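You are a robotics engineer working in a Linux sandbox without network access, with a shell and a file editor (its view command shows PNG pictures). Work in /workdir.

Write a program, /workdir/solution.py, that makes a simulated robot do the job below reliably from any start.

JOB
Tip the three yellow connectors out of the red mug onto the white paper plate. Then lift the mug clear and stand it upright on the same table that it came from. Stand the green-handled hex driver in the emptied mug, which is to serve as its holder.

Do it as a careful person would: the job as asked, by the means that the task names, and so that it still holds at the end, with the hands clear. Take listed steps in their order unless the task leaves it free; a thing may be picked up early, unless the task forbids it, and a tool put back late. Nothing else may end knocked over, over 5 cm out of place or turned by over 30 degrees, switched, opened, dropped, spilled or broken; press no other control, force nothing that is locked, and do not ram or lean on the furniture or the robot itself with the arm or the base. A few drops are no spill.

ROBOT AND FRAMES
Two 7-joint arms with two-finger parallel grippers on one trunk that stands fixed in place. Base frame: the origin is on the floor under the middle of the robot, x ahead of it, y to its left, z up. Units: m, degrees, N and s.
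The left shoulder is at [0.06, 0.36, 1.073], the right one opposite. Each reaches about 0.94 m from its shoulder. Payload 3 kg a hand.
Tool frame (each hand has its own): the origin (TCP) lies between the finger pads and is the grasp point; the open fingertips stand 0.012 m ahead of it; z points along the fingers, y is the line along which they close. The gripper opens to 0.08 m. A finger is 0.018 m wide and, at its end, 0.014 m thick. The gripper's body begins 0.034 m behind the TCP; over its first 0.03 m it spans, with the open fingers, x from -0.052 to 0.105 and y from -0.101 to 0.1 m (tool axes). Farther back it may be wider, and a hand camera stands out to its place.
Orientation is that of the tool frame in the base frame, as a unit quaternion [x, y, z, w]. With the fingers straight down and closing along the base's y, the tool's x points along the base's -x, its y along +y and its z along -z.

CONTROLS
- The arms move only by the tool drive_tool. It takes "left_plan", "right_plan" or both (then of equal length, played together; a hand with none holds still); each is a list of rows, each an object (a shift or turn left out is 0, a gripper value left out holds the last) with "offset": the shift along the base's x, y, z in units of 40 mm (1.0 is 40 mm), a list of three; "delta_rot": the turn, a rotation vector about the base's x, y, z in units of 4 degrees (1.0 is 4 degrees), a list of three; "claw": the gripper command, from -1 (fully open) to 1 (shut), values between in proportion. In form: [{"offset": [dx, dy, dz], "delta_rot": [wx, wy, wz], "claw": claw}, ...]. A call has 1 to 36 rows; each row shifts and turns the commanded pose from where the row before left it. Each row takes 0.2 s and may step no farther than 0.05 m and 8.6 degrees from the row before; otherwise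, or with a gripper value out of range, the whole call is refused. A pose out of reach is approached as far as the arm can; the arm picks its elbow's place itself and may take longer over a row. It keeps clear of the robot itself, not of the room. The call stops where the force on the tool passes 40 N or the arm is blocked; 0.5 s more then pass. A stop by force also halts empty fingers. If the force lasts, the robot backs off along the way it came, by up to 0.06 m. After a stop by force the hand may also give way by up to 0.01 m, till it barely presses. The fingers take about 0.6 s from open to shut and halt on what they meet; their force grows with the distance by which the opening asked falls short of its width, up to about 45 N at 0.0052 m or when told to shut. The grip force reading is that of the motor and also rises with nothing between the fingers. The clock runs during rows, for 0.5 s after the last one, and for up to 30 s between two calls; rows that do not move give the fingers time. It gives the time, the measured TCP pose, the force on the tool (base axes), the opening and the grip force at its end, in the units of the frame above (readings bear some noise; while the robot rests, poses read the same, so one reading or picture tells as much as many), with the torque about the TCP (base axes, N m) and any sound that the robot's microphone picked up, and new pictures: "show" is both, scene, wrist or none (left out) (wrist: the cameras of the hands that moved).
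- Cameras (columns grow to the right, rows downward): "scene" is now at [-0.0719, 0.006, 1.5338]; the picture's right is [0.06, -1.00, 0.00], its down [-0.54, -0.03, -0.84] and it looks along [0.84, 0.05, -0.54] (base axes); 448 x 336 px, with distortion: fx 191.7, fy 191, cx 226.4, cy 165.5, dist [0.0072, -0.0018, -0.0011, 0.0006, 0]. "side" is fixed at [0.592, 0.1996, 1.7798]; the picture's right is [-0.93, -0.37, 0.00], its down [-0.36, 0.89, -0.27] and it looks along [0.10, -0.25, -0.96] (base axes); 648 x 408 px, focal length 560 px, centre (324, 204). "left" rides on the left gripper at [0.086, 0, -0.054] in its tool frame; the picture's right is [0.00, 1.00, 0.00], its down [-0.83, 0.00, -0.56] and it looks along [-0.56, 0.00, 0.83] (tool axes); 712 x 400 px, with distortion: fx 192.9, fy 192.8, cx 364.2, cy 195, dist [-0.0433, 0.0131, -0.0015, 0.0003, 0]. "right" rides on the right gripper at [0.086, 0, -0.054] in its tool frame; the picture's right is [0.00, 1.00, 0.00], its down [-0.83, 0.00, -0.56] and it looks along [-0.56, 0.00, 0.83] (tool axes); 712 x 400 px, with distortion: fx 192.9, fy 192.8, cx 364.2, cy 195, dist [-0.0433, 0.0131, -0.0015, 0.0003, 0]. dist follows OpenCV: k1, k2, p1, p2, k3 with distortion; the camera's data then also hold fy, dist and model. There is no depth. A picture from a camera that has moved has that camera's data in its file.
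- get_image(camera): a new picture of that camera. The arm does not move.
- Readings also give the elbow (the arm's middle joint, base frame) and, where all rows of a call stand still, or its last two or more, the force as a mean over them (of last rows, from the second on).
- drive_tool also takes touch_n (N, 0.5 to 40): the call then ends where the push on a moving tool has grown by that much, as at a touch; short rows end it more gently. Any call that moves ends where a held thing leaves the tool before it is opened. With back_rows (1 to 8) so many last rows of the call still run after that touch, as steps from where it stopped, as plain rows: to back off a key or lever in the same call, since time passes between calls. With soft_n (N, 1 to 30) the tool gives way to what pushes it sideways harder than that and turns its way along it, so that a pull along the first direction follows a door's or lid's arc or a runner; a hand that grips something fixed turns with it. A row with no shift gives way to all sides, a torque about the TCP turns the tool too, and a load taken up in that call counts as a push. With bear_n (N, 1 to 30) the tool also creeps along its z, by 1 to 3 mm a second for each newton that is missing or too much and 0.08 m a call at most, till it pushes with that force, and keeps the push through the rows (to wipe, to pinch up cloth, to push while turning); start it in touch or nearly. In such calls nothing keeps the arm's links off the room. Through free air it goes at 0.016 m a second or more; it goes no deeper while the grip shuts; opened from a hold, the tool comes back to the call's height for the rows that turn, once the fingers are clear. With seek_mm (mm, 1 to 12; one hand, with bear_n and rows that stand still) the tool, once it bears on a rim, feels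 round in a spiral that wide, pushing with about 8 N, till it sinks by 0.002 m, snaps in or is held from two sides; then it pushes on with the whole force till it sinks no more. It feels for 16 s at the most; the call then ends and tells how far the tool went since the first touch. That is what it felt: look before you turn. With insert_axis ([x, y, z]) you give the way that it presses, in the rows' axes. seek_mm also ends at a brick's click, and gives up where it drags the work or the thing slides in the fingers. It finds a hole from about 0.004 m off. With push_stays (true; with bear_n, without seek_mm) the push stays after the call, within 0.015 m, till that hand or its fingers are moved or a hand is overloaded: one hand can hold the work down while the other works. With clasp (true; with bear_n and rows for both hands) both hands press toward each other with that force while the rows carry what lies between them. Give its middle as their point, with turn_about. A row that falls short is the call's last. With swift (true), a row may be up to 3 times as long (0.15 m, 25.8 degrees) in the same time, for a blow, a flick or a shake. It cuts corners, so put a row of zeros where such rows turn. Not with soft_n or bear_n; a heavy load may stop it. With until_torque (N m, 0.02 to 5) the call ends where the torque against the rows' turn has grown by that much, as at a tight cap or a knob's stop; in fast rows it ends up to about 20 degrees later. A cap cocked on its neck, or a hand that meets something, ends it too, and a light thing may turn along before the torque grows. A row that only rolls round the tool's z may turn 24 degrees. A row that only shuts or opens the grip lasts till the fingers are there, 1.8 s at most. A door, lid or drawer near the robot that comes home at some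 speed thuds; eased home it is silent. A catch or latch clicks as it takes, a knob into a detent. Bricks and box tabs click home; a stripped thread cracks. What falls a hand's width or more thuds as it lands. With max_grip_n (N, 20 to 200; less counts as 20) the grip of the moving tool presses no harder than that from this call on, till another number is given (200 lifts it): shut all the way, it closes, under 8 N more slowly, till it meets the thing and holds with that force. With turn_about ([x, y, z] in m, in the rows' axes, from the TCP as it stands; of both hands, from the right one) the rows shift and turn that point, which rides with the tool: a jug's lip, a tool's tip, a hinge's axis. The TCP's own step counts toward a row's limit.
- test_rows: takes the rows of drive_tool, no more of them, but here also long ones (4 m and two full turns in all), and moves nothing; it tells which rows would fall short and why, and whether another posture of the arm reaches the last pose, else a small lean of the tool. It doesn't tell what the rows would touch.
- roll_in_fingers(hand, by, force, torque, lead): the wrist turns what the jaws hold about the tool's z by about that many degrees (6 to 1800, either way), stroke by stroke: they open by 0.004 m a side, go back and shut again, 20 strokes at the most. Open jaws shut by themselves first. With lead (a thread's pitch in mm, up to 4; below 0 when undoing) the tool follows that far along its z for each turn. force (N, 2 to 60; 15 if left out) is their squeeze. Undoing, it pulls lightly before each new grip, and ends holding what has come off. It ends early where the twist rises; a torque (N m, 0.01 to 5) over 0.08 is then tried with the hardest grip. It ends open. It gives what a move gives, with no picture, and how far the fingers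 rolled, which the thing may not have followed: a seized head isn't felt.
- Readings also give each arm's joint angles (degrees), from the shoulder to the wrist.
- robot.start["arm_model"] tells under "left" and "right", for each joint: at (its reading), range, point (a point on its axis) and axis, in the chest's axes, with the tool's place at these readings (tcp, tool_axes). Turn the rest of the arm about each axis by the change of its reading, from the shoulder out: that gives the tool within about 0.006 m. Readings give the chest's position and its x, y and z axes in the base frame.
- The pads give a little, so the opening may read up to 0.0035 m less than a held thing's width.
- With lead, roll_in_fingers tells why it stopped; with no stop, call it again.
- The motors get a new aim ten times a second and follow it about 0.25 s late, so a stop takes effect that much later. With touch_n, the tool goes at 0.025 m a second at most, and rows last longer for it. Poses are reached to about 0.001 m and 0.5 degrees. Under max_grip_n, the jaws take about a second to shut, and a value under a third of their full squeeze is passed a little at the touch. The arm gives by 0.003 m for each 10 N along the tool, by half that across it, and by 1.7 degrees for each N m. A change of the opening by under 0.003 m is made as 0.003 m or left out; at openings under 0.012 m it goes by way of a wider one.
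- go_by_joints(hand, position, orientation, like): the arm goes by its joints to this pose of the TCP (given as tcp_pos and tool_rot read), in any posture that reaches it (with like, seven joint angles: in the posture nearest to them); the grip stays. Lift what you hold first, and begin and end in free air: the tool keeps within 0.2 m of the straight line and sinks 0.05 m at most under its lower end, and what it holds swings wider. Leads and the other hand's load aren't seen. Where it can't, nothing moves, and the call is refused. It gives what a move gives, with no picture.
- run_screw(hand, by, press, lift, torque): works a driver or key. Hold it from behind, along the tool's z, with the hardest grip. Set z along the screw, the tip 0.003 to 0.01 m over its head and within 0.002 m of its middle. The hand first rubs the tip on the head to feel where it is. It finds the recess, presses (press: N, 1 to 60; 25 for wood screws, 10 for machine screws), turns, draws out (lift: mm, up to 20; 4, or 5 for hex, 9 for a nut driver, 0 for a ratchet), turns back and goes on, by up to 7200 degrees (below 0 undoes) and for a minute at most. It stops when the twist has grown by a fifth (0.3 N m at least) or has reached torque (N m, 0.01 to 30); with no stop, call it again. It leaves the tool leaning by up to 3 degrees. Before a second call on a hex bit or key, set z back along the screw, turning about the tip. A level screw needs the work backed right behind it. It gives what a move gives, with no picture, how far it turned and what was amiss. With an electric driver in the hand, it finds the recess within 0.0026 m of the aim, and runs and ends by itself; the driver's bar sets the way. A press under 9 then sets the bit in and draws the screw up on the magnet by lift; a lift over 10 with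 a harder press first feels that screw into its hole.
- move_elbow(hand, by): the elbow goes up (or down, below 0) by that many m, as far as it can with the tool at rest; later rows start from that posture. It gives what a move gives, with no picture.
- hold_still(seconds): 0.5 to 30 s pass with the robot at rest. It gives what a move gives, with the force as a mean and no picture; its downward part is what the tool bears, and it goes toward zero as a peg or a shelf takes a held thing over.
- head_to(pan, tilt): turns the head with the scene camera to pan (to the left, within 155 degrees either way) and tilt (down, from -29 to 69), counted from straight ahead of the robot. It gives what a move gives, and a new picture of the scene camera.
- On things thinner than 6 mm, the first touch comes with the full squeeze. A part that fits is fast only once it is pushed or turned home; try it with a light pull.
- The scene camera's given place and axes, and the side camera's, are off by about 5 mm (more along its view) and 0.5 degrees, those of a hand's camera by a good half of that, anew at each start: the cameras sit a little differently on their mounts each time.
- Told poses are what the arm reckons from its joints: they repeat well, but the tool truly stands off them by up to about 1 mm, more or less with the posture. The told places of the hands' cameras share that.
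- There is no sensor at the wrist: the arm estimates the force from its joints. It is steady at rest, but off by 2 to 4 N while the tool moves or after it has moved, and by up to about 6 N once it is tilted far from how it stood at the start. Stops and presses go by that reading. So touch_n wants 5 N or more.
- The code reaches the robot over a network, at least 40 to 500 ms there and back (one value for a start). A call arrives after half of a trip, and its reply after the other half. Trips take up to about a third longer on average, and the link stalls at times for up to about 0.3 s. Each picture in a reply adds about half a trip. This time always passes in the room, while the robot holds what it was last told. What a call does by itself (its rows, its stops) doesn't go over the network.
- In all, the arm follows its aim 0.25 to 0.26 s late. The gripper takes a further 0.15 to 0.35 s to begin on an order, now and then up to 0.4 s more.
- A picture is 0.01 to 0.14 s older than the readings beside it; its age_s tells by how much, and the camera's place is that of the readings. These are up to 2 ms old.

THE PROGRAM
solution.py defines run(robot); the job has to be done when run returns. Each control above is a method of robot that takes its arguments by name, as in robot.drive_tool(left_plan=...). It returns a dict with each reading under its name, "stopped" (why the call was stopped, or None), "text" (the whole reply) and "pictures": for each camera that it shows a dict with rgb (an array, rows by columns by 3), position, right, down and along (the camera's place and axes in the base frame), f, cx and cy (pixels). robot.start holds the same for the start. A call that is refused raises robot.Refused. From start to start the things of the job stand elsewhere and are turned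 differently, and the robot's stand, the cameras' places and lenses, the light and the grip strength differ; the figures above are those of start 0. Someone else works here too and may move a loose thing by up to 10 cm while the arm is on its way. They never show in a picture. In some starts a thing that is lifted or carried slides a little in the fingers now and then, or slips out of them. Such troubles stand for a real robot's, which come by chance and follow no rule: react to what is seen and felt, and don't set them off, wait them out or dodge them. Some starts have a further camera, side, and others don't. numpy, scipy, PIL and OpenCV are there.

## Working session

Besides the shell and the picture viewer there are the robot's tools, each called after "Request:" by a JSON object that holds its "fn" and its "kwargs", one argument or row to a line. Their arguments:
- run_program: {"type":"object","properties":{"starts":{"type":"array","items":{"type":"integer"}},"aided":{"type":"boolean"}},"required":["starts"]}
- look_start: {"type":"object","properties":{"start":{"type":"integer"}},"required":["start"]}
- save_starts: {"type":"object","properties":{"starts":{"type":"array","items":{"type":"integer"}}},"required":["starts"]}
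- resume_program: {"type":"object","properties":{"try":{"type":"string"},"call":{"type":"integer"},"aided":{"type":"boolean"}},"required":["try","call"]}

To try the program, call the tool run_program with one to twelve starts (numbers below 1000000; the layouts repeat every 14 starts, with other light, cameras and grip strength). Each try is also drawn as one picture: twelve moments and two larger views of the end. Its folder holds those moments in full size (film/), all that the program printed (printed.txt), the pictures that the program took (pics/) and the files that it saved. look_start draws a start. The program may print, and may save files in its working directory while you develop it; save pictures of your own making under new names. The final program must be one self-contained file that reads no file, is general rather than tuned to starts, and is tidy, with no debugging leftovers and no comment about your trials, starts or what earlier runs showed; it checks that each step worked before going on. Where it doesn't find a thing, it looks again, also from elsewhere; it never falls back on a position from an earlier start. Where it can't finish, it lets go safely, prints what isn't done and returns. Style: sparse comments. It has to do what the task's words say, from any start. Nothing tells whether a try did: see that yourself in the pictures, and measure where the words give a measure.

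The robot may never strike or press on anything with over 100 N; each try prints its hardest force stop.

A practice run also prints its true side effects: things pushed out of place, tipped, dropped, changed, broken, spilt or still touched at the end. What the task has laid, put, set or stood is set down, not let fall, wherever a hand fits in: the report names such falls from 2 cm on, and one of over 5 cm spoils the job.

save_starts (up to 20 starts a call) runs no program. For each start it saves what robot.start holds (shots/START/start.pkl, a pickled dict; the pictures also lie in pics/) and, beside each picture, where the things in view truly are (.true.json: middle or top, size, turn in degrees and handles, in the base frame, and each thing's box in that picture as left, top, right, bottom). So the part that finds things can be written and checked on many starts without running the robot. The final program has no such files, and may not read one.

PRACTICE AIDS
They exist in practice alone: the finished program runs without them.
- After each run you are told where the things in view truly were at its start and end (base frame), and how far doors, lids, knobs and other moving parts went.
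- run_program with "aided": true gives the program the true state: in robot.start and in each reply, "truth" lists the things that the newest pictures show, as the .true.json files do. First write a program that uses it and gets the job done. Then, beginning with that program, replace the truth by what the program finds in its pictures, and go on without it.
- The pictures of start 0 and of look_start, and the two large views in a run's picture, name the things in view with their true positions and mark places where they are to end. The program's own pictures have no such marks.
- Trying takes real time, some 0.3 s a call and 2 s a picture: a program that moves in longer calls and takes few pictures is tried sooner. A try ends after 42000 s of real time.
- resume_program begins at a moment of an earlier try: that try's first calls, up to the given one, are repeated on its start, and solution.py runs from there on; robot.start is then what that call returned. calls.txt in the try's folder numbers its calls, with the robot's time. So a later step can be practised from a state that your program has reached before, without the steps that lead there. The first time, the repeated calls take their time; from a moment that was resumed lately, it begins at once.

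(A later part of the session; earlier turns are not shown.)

View /workdir/view/left0.png

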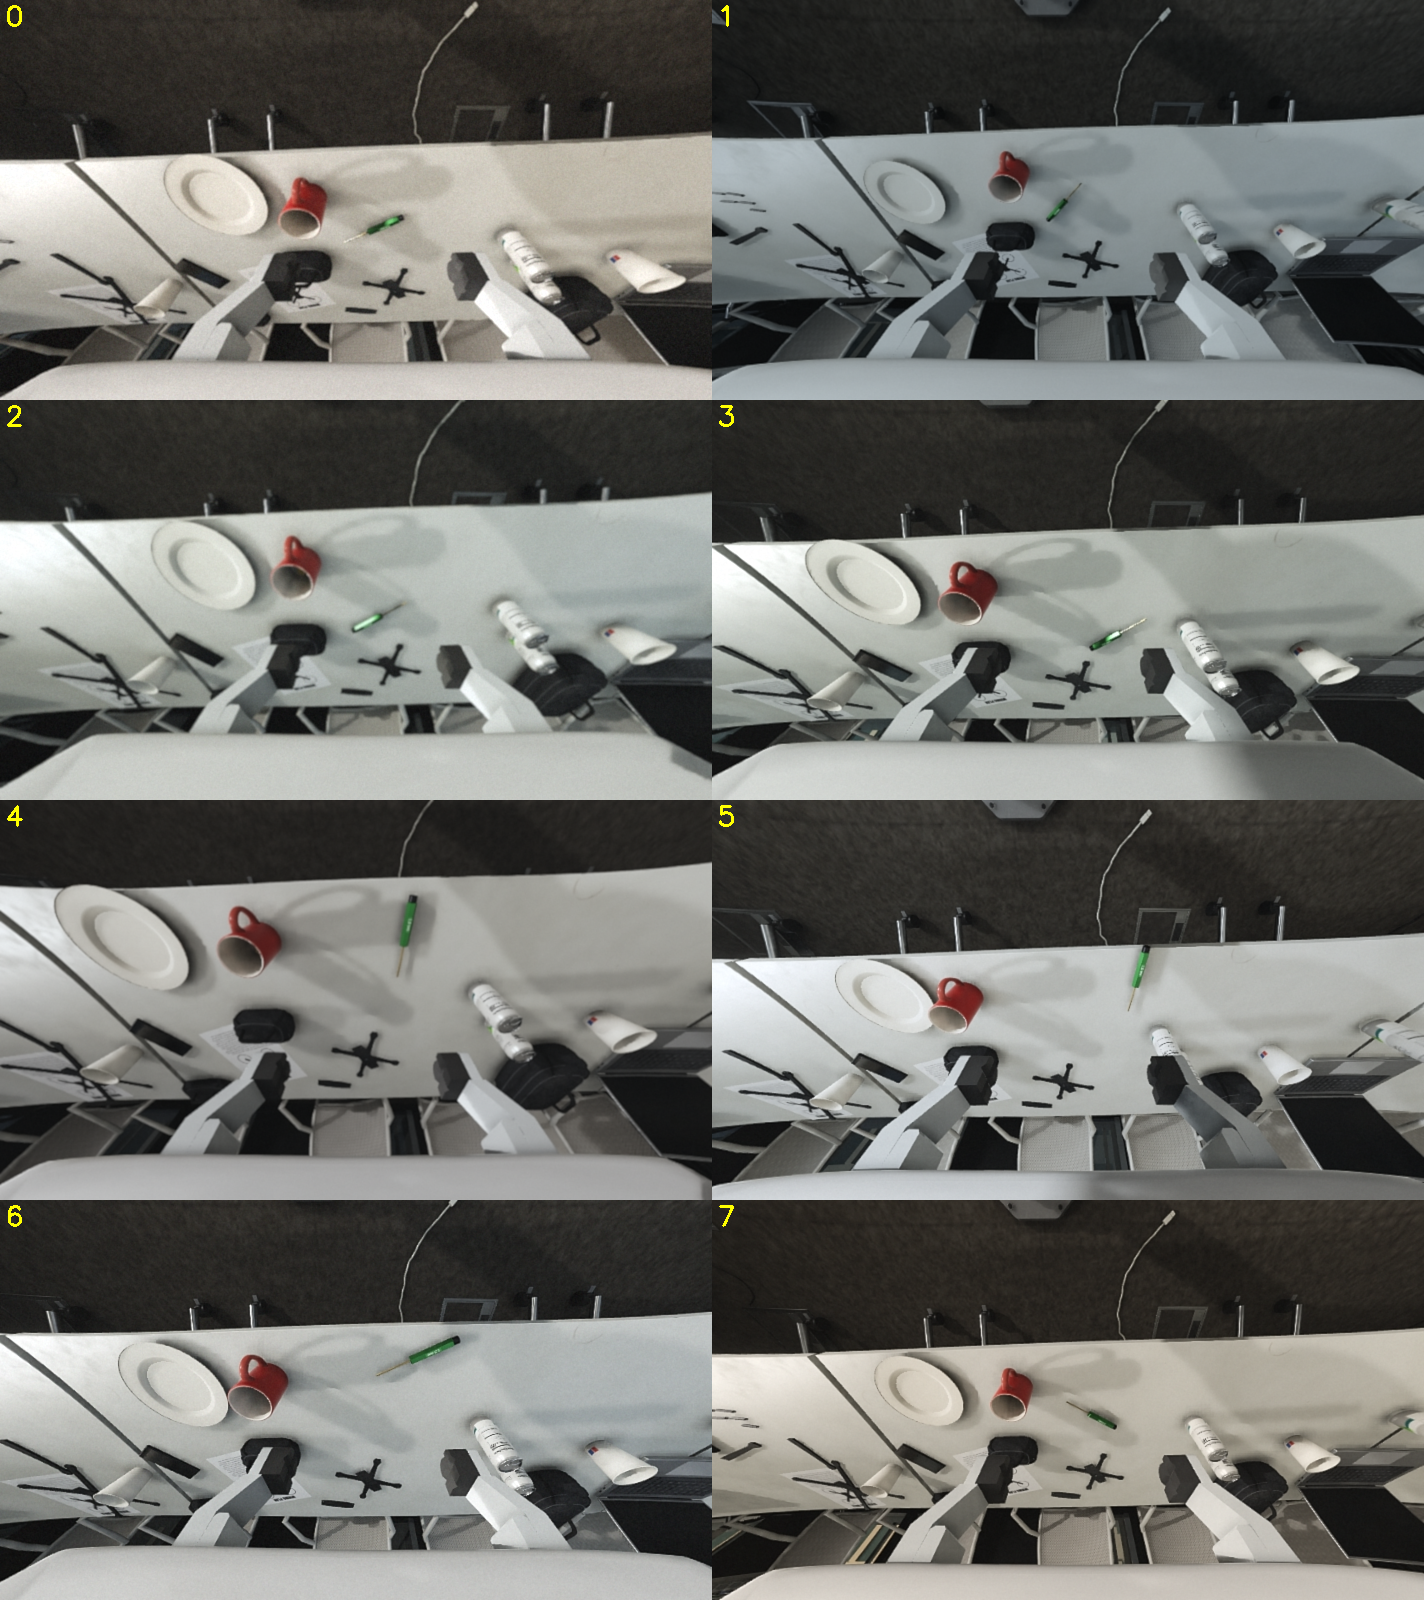

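View /workdir/view/side0.png

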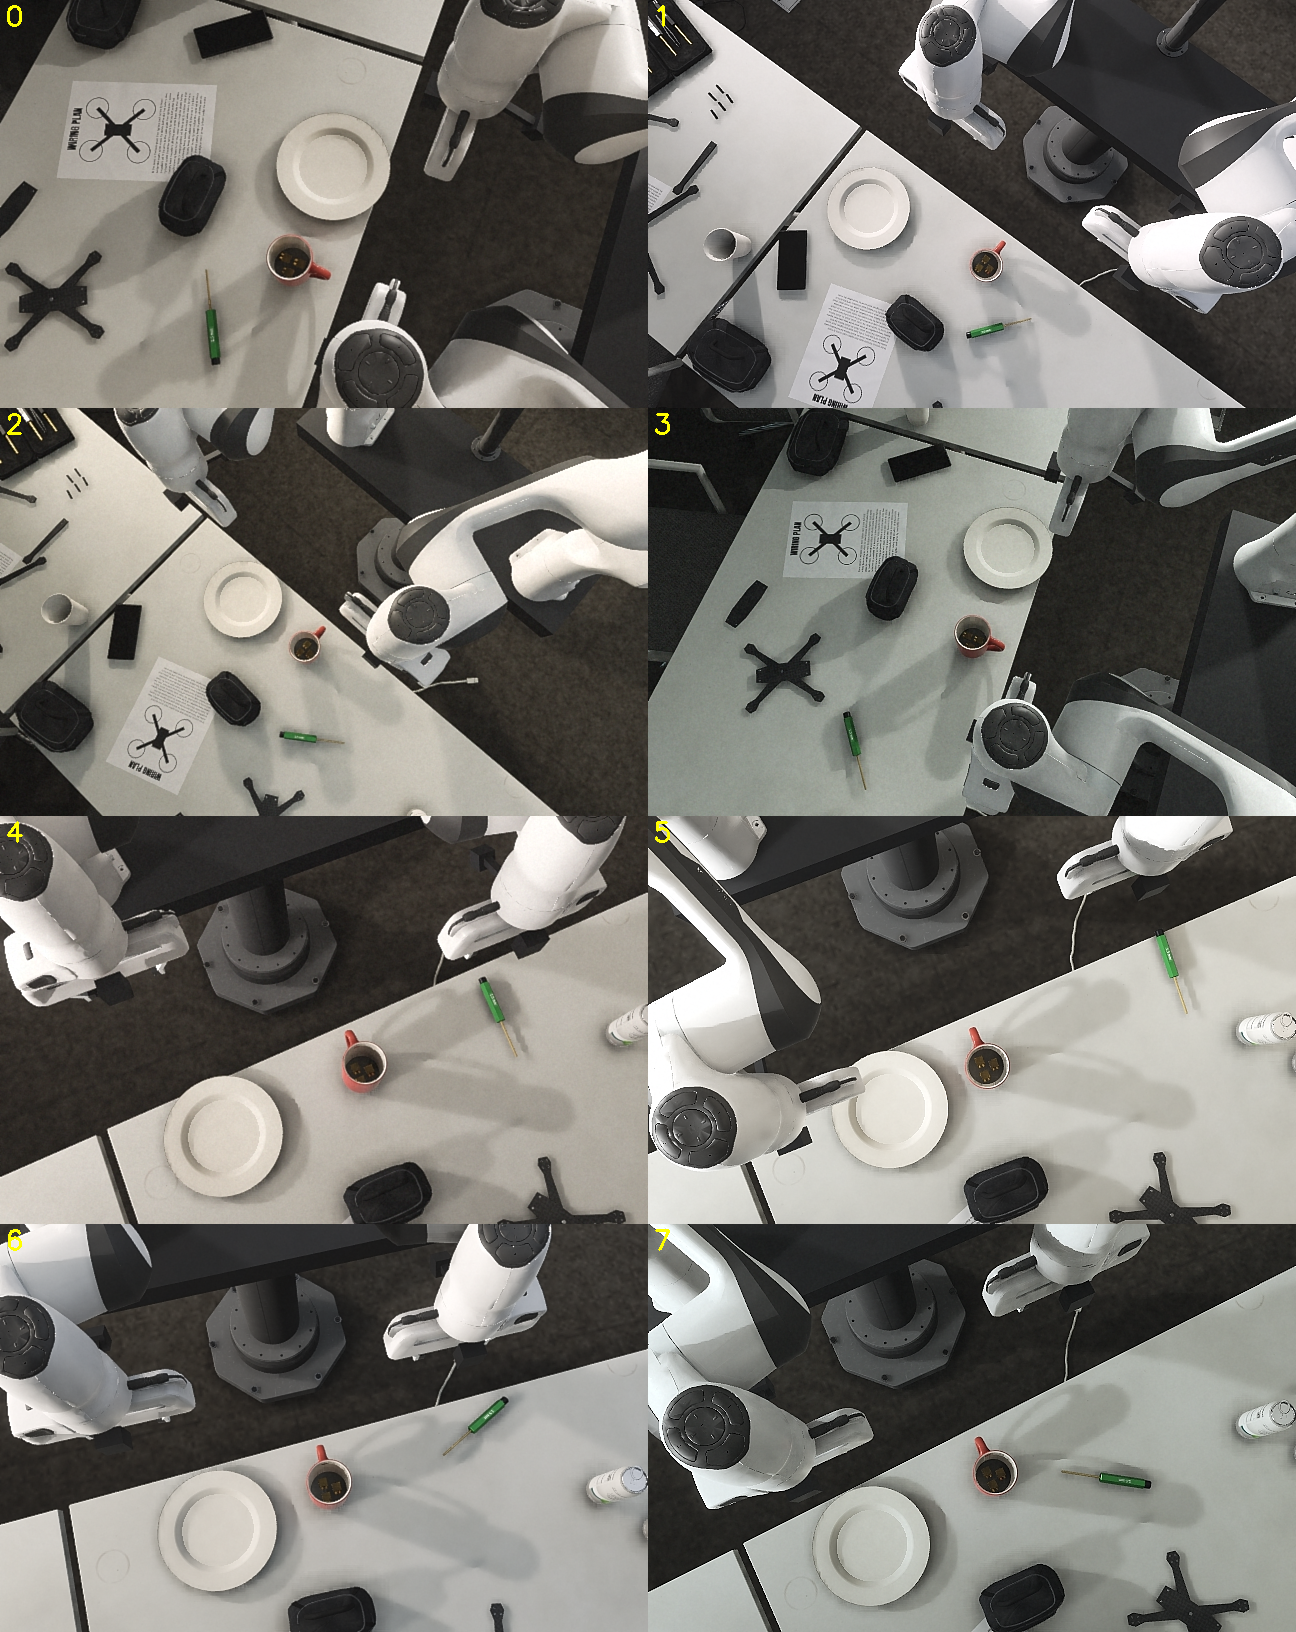

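View /workdir/view/left1.png

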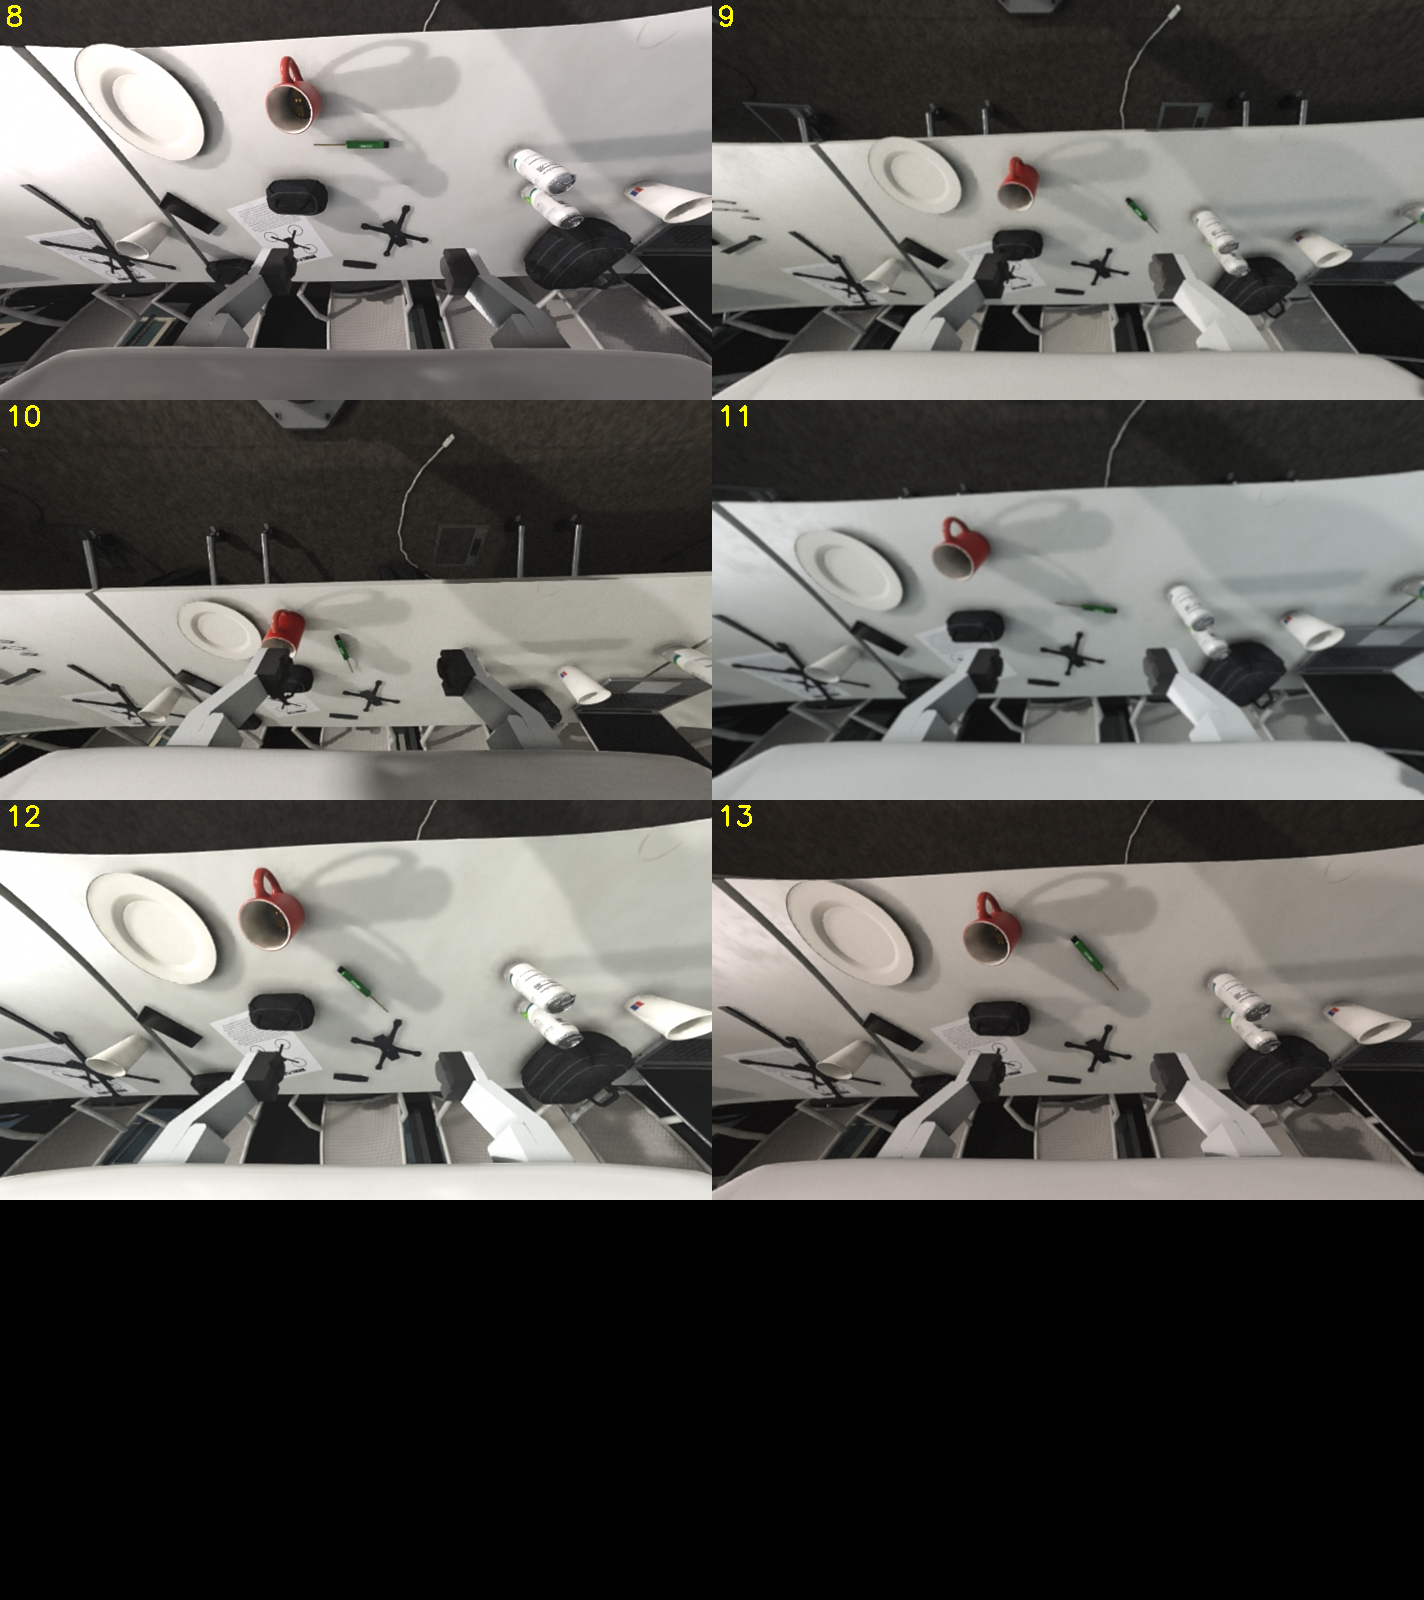

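```bash
cd /workdir; cat > dev/base.py <<'E'
import numpy as np, cv2
from scipy.spatial.transform import Rotation as Rot

def rx(d): return Rot.from_euler('x', d, degrees=True).as_matrix()
def ry(d): return Rot.from_euler('y', d, degrees=True).as_matrix()
def rz(d): return Rot.from_euler('z', d, degrees=True).as_matrix()
DOWN = np.diag([-1.0, 1.0, -1.0])

class Arm:
    def __init__(s, robot, hand):
        s.r, s.h = robot, hand
        s.take(robot.start)
    def take(s, o):
        s.o = o
        s.p = np.array(o[s.h + '_tcp_pos']); s.R = Rot.from_quat(o[s.h + '_tool_rot']).as_matrix()
        s.w = o[s.h + '_gripper_width']; s.q = o[s.h + '_joint angles']; s.f = np.array(o[s.h + '_ft_force'])
        return o
    def rows(s, poses, step=0.04, turn=8.0):
        rows = []; p, R = s.p, s.R
        for p1, R1 in poses:
            d = np.asarray(p1) - p; w = Rot.from_matrix(R1 @ R.T).as_rotvec(degrees=True)
            n = int(max(1, np.ceil(np.linalg.norm(d) / step), np.ceil(np.linalg.norm(w) / turn)))
            rows += [dict(offset=list(d / n / 0.04), delta_rot=list(w / n / 4)) for _ in range(n)]
            p, R = np.asarray(p1), R1
        return rows
    def go(s, poses, step=0.04, turn=8.0, claw=None, **kw):
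        rows = s.rows(poses, step, turn)
        if claw is not None:
            for r in rows: r['claw'] = claw
        for i in range(0, len(rows), 36):
            o = s.take(s.r.drive_tool(**{s.h + '_plan': rows[i:i + 36]}, **kw))
            if o['stopped']:
                print('STOP', o['stopped']); break
        p1, R1 = poses[-1]
        print(s.h, 't', o['time'], 'err', np.round((s.p - p1) * 1000, 1), round(np.degrees(Rot.from_matrix(R1 @ s.R.T).magnitude()), 1), 'q', s.q, 'w', s.w, 'f', s.f, o[s.h + '_torque'])
        return o
    def grip(s, c, **kw):
        o = s.take(s.r.drive_tool(**{s.h + '_plan': [dict(claw=c)]}, **kw))
        print('grip', s.w, o[s.h + '_grip_force'], o['stopped'])
        return o
    def pic(s):
        return s.r.get_image(camera=s.h)['pictures'][s.h]
def truth(o, name):
    return [t for t in o['truth'] if t['name'] == name]
E
cat > dev/e1.py <<'E'
def run(robot):
    L, Rr = Arm(robot, 'left'), Arm(robot, 'right')
    print(robot.start['truth'])
    m = truth(robot.start, 'mug')[0]; c = np.array(m['centre']) + [0.019, 0, 0]
    d = truth(robot.start, 'hex driver')[0]; dc = np.array(d['centre'])
    L.go([(L.p + [0, 0.15, 0], L.R)])
    a = Rr
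    def campose(cam, R): return (np.array(cam) - R @ [0.086, 0, -0.054], R)
    R = ry(34) @ DOWN
    o = robot.test_rows(right_plan=a.rows([campose([c[0], c[1], 0.98], R)], 1, 100)); print(o)
    a.go([campose([c[0], c[1], 1.0], R)]); o = robot.get_image(camera='right'); print(o['text'], o.keys())
    a.go([campose([c[0]-0.04, c[1], 0.95], ry(10) @ DOWN)]); a.pic()
    R = rz(90) @ ry(-15) @ DOWN
    a.go([campose([c[0]-0.03, c[1]-0.17, 0.95], R)]); a.pic()
    R = rz(90) @ ry(-40) @ DOWN
    a.go([campose([c[0]-0.04, c[1]-0.17, 0.83], R)]); a.pic()
    a.go([campose([c[0]-0.04, c[1]-0.17, 0.98], R), campose([0.7, -0.14, 1.0], ry(34) @ DOWN)]); a.pic()
    L.go([(dc + [0, 0, 0.2], DOWN)]); L.pic()
    L.go([(dc + [0, 0, 0.06], rz(d['yaw']+90) @ DOWN)]); L.pic()
    print(robot.hold_still(seconds=0.5)['text'])
E
cat dev/base.py dev/e1.py > solution.py
```

```text
(no output)
```

Request:
{"fn": "run_program", "kwargs": {
  "starts": [0],
  "aided": true
}}

```text
start 0: the program ran to its end; ended at 22 s after 17 calls; force stops 0; side effects: none; picture: runs/002_start0/film.png
truly, at the start (base frame, m): mug middle [0.692, 0.07, 0.787], turned 180.0 degrees; paper plate middle [0.712, -0.14, 0.749], turned -76.0 degrees; power connector middle [0.696, 0.062, 0.751], turned 0.0 degrees; power connector middle [0.724, 0.062, 0.751], turned 0.0 degrees; power connector middle [0.71, 0.085, 0.751], turned 0.0 degrees; second window-side table top top [0.975, 0.413, 0.74], turned -88.0 degrees; hex driver middle [0.811, 0.21, 0.748], turned -59.0 degrees
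truly, at the end (base frame, m): mug middle [0.692, 0.07, 0.787], turned 180.0 degrees; paper plate middle [0.712, -0.14, 0.749], turned -76.0 degrees; power connector middle [0.696, 0.062, 0.751], turned 0.0 degrees; power connector middle [0.724, 0.062, 0.751], turned 0.0 degrees; power connector middle [0.71, 0.085, 0.751], turned 0.0 degrees; second window-side table top top [0.975, 0.413, 0.74], turned -88.0 degrees; hex driver middle [0.811, 0.21, 0.748], turned -59.0 degrees; tool pouch middle [0.937, 0.023, 0.791], turned 90.0 degrees; carbon frame middle [1.092, 0.292, 0.744], turned 30.0 degrees; slim can middle [0.832, 0.566, 0.807], turned 55.0 degrees; mobile phone middle [1.015, -0.336, 0.744], turned -50.0 degrees; build sheet middle [1.102, -0.067, 0.74], its own corners [[0.927, -0.019, 0.74], [0.999, -0.217, 0.74], [1.278, -0.115, 0.741], [1.206, 0.082, 0.74]], 100% lying open
, 0.755]}, {'name': 'power connector', 'centre': [0.724, 0.062, 0.751], 'size': [0.016, 0.016, 0.008], 'yaw': 0.0, 'tilt': 0, 'foot_top_z': [0.747, 0.755]}, {'name': 'power connector', 'centre': [0.71, 0.085, 0.751], 'size': [0.016, 0.016, 0.008], 'yaw': 0.0, 'tilt': 0, 'foot_top_z': [0.747, 0.755]}, {'name': 'second window-side table top', 'top': [0.975, 0.413, 0.74], 'size': [1.57, 0.7], 'yaw': -88.0}, {'name': 'hex driver', 'centre': [0.811, 0.21, 0.748], 'size': [0.172, 0.017, 0.017], 'yaw': -59.0, 'tilt': 0, 'foot_top_z': [0.74, 0.757]}, {'name': 'slim can', 'centre': [0.832, 0.566, 0.807], 'size': [0.053, 0.053, 0.134], 'yaw': 55.0, 'tilt': 0, 'foot_top_z': [0.74, 0.874]}], 'pictures': {}}
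right t 4.6 err [-66.3 -70.1  52.8] 10.8 q [24.1, 64.8, 7.9, 30.7, 4.2, 105.1, 29.1] w 0.0801 f [-0.1  0.6  1. ] [-0.02, -0.04, -0.04]
taken dict_keys(['stopped', 'text', 'taken', 'truth', 'pictures'])
right t 5.8 err [-57.8 -66.5  70. ] 12.2 q [24.8, 66.5, 7.5, 28.6, 3.6, 104.7, 29.4] w 0.0801 f [ 1.5  1.1 -0.2] [-0.14, 0.15, -0.01]
right t 9.3 err [0.1 0.7 0.1] 0.3 q [3.8, 39.2, 28.7, 92.5, -5.8, 45.3, -60.6] w 0.0801 f [2.  0.1 1.4] [-0.07, 0.1, -0.03]
right t 11.0 err [-0.2  0.6  0.8] 0.4 q [-13.8, 53.4, 45.5, 101.4, 8.2, 24.5, -83.0] w 0.0801 f [ 0.5 -0.4  1.7] [-0.06, 0.07, 0.04]
right t 15.5 err [-9.9 20.  10.3] 15.8 q [12.6, 69.9, 14.5, 28.0, -3.2, 106.6, 7.5] w 0.0801 f [-0.8  0.   0.5] [-0.13, -0.07, -0.18]
left t 18.2 err [-0.2 -0.5 -0.8] 0.1 q [11.0, 48.3, 0.5, 63.8, -0.4, 67.9, 11.5] w 0.0801 f [-0.2 -0.4 -0.9] [0.15, -0.06, 0.24]
left t 20.0 err [0.3 0.8 0.6] 0.3 q [14.1, 59.2, -4.4, 65.2, 4.6, 55.4, 40.4] w 0.0801 f [ 0.   0.4 -2.4] [0.06, 0.03, 0.15]
time: 21.5
left_tcp_pos: [0.8113, 0.2109, 0.8086]
left_tool_rot: [-0.268, 0.963, -0.001, 0.002]
left_ft_force: [-0.2, 0.3, -2.2]
left_mean force: [-0.12, 0.25, -2.16]
left_torque: [0.05, 0.01, 0.16]
left_gripper_width: 0.0801
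left_grip_force: 0.1
left_joint angles: [14.0, 59.2, -4.4, 65.3, 4.5, 55.4, 40.3]
left_elbow: [0.3659, 0.2901, 1.164]
right_tcp_pos: [0.7314, -0.1201, 0.9183]
right_tool_rot: [-0.11, 0.969, 0.041, -0.22]
right_ft_force: [-0.2, 0.7, 0.8]
right_mean force: [-0.14, 0.67, 0.69]
right_torque: [-0.22, -0.11, -0.09]
right_gripper_width: 0.0801
right_grip_force: 0.1
right_joint angles: [12.1, 68.4, 14.9, 30.7, -3.5, 105.4, 7.5]
right_elbow: [0.372, -0.2708, 1.115]
chest position: [0.0, 0.0, 1.0733]
chest axes: [[1.0, 0.0, 0.0], [0.0, 1.0, 0.0], [0.0, 0.0, 1.0]]
head pan, tilt: [3.7, 32.5]
```

```bash
cd /workdir; ls runs/002_start0 runs/002_start0/pics; cat runs/002_start0/calls.txt | cut -c1-200; grep -n "stopped" runs/002_start0/printed.txt | cut -c1-900; cat > dev/sheet.py <<'E'
import sys,cv2,numpy as np,glob
# usage: sheet.py out cols scale files...
out,cols,sc=sys.argv[1],int(sys.argv[2]),float(sys.argv[3])
ims=[]
for f in sys.argv[4:]:
    im=cv2.imread(f); im=cv2.resize(im,None,fx=sc,fy=sc,interpolation=cv2.INTER_AREA if sc<1 else cv2.INTER_CUBIC)
    cv2.putText(im,f.split('/')[-1][:-4],(4,14),0,0.5,(0,255,255),1); ims.append(im)
H=max(i.shape[0] for i in ims);W=max(i.shape[1] for i in ims)
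ims=[cv2.copyMakeBorder(i,0,H-i.shape[0],0,W-i.shape[1],0) for i in ims]
while len(ims)%cols: ims.append(np.zeros_like(ims[0]))
cv2.imwrite(out,np.vstack([np.hstack(ims[i:i+cols]) for i in range(0,len(ims),cols)]))
E
python3 dev/sheet.py view/a.png 2 1 $(ls runs/002_start0/pics/*.png | grep -v 000_)
```

```text
runs/002_start0:
calls.txt
film
film.png
pics
printed.txt
solution.py

runs/002_start0/pics:
000_left.json
000_left.png
000_right.json
000_right.png
000_scene.json
000_scene.png
000_side.json
000_side.png
004_right.json
004_right.png
007_right.json
007_right.png
009_right.json
009_right.png
012_right.json
012_right.png
014_right.json
014_right.png
017_left.json
017_left.png
019_left.json
019_left.png
1 1.6 s drive_tool
2 1.8 s test_rows
3 4.6 s drive_tool
4 4.8 s get_image
5 5.8 s drive_tool
6 6.0 s get_image
7 9.3 s drive_tool
8 9.5 s get_image
9 11.0 s drive_tool
10 11.2 s get_image
11 15.5 s drive_tool
12 15.6 s get_image
13 18.2 s drive_tool
14 18.3 s get_image
15 20.0 s drive_tool
16 20.2 s get_image
17 21.5 s hold_still
3:{'stopped': None, 'text': 'right hand would fall short: row 1 (row 1: the arm is stretched; short by 0.112 m and 10.0 degrees; no clear posture reaches the last pose from here)', 'right hand would fall short': 'row 1 (row 1: the arm is stretched; short by 0.112 m and 10.0 degrees; no clear posture reaches the last pose from here)', 'truth': [{'name': 'mug', 'centre': [0.692, 0.07, 0.787], 'size': [0.116, 0.078, 0.095], 'yaw': 180.0, 'tilt': 0, 'foot_top_z': [0.74, 0.835], 'handles': [[0.638, 0.07, 0.795]]}, {'name': 'paper plate', 'centre': [0.712, -0.14, 0.749], 'size': [0.22, 0.22, 0.018], 'yaw': -76.0, 'tilt': 0, 'foot_top_z': [0.74, 0.758]}, {'name': 'power connector', 'centre': [0.696, 0.062, 0.751], 'size': [0.016, 0.016, 0.008], 'yaw':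 0.0, 'tilt': 0, 'foot_top_z': [0.747, 0.755]}, {'name': 'power connector', 'centre': [0.724, 0.062, 0.751], 'size': [0.016, 0.016, 0.008], 'yaw':
5:taken dict_keys(['stopped', 'text', 'taken', 'truth', 'pictures'])
```

View /workdir/view/a.png

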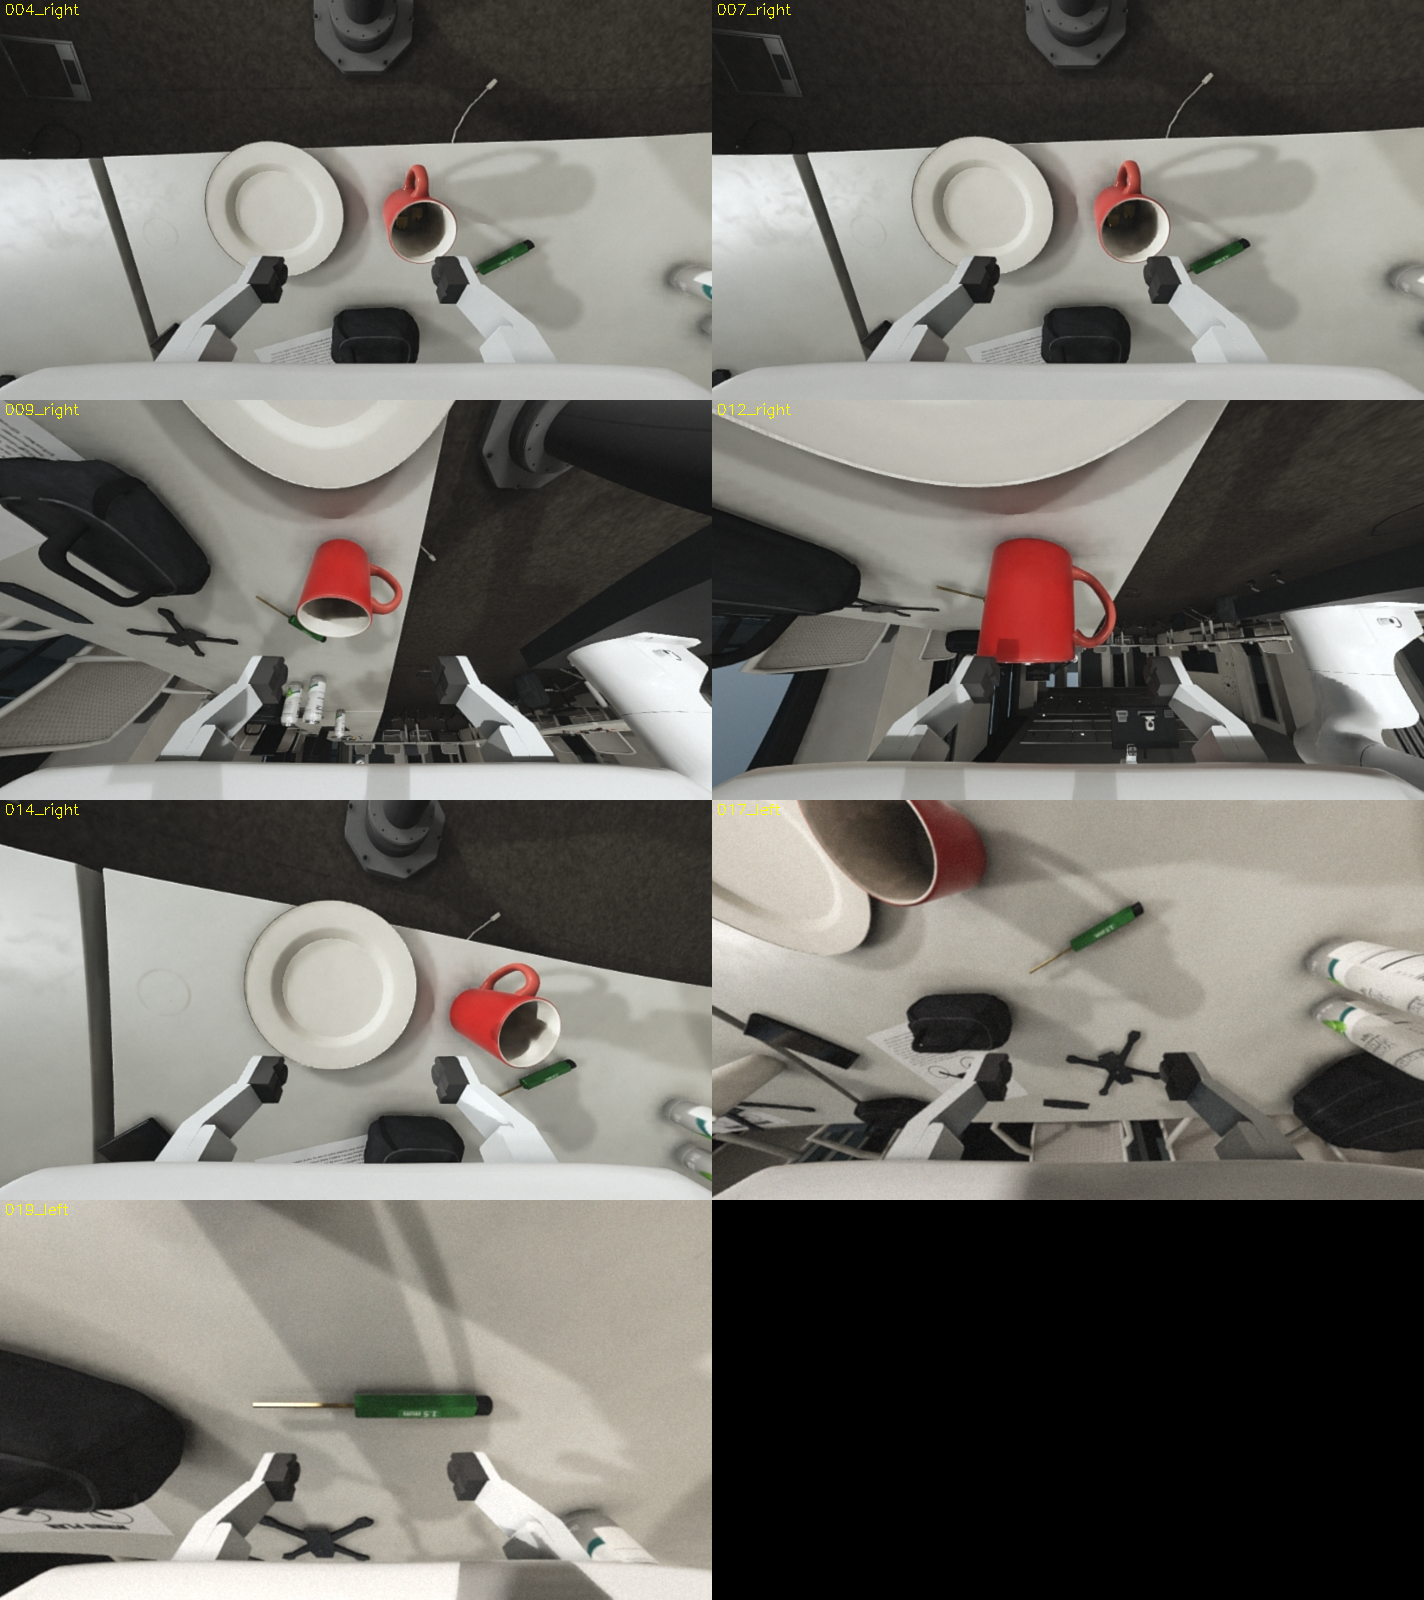

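```bash
cd /workdir; cat > dev/cam.py <<'E'
import numpy as np, cv2, json
def load(f):
    p=json.load(open(f[:-4]+'.json')); p['rgb']=cv2.imread(f)[...,::-1].copy()
    for k in ('position','right','down','along'): p[k]=np.array(p[k])
    return p
def project(p,X):
    X=np.asarray(X,float)-p['position']
    z=X@p['along']; z=np.where(z>1e-4,z,np.nan); x=X@p['right']/z; y=X@p['down']/z
    k1,k2,p1,p2,k3=p.get('dist',[0]*5)
    r=x*x+y*y; g=1+r*(k1+r*(k2+r*k3))
    return np.stack([p['cx']+p['f']*(x*g+2*p1*x*y+p2*(r+2*x*x)),p['cy']+p.get('fy',p['f'])*(y*g+p1*(r+2*y*y)+2*p2*x*y)],-1)
def rect(p,o,u,v,w,h,res=0.00025,grid=0.01):
    a,b=np.meshgrid(np.arange(-w,w,res),np.arange(-h,h,res))
    uv=np.nan_to_num(project(p,np.array(o)+a[...,None]*np.array(u)+b[...,None]*np.array(v)),nan=-10).astype(np.float32)
    im=cv2.remap(p['rgb'][...,::-1],uv[...,0],uv[...,1],cv2.INTER_CUBIC)
    if grid:
        g=im.copy()
        for t in np.arange(-30,31)*grid:
            c=(0,255,255) if abs(t)<1e-9 else (255,128,0)
            cv2.line(g,(int(round((t+w)/res)),0),(int(round((t+w)/res)),9999),c,1); cv2.line(g,(0,int(round((t+h)/res))),(9999,int(round((t+h)/res))),c,1)
        im=cv2.addWeighted(im,.7,g,.3,0)
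    return im
E
cat > dev/m1.py <<'E'
import sys; sys.path.insert(0,'dev')
from cam import *
d='runs/002_start0/pics/'
a=rect(load(d+'012_right.png'),[0.711,0.07,0.79],[1,0,0],[0,0,-1],0.09,0.06)
b=rect(load(d+'014_right.png'),[0.712,-0.14,0.75],[1,0,0],[0,-1,0],0.18,0.12,0.0005)
y=np.radians(-59)
c=rect(load(d+'019_left.png'),[0.811,0.21,0.748],[np.cos(y),np.sin(y),0],[np.sin(y),-np.cos(y),0],0.1,0.02,0.2/1440)
cv2.imwrite('view/a.png',np.vstack([np.hstack([a,b])[:,:1440],c[:,:1440]]))
E
python3 dev/m1.py
```

```text
(no output)
```

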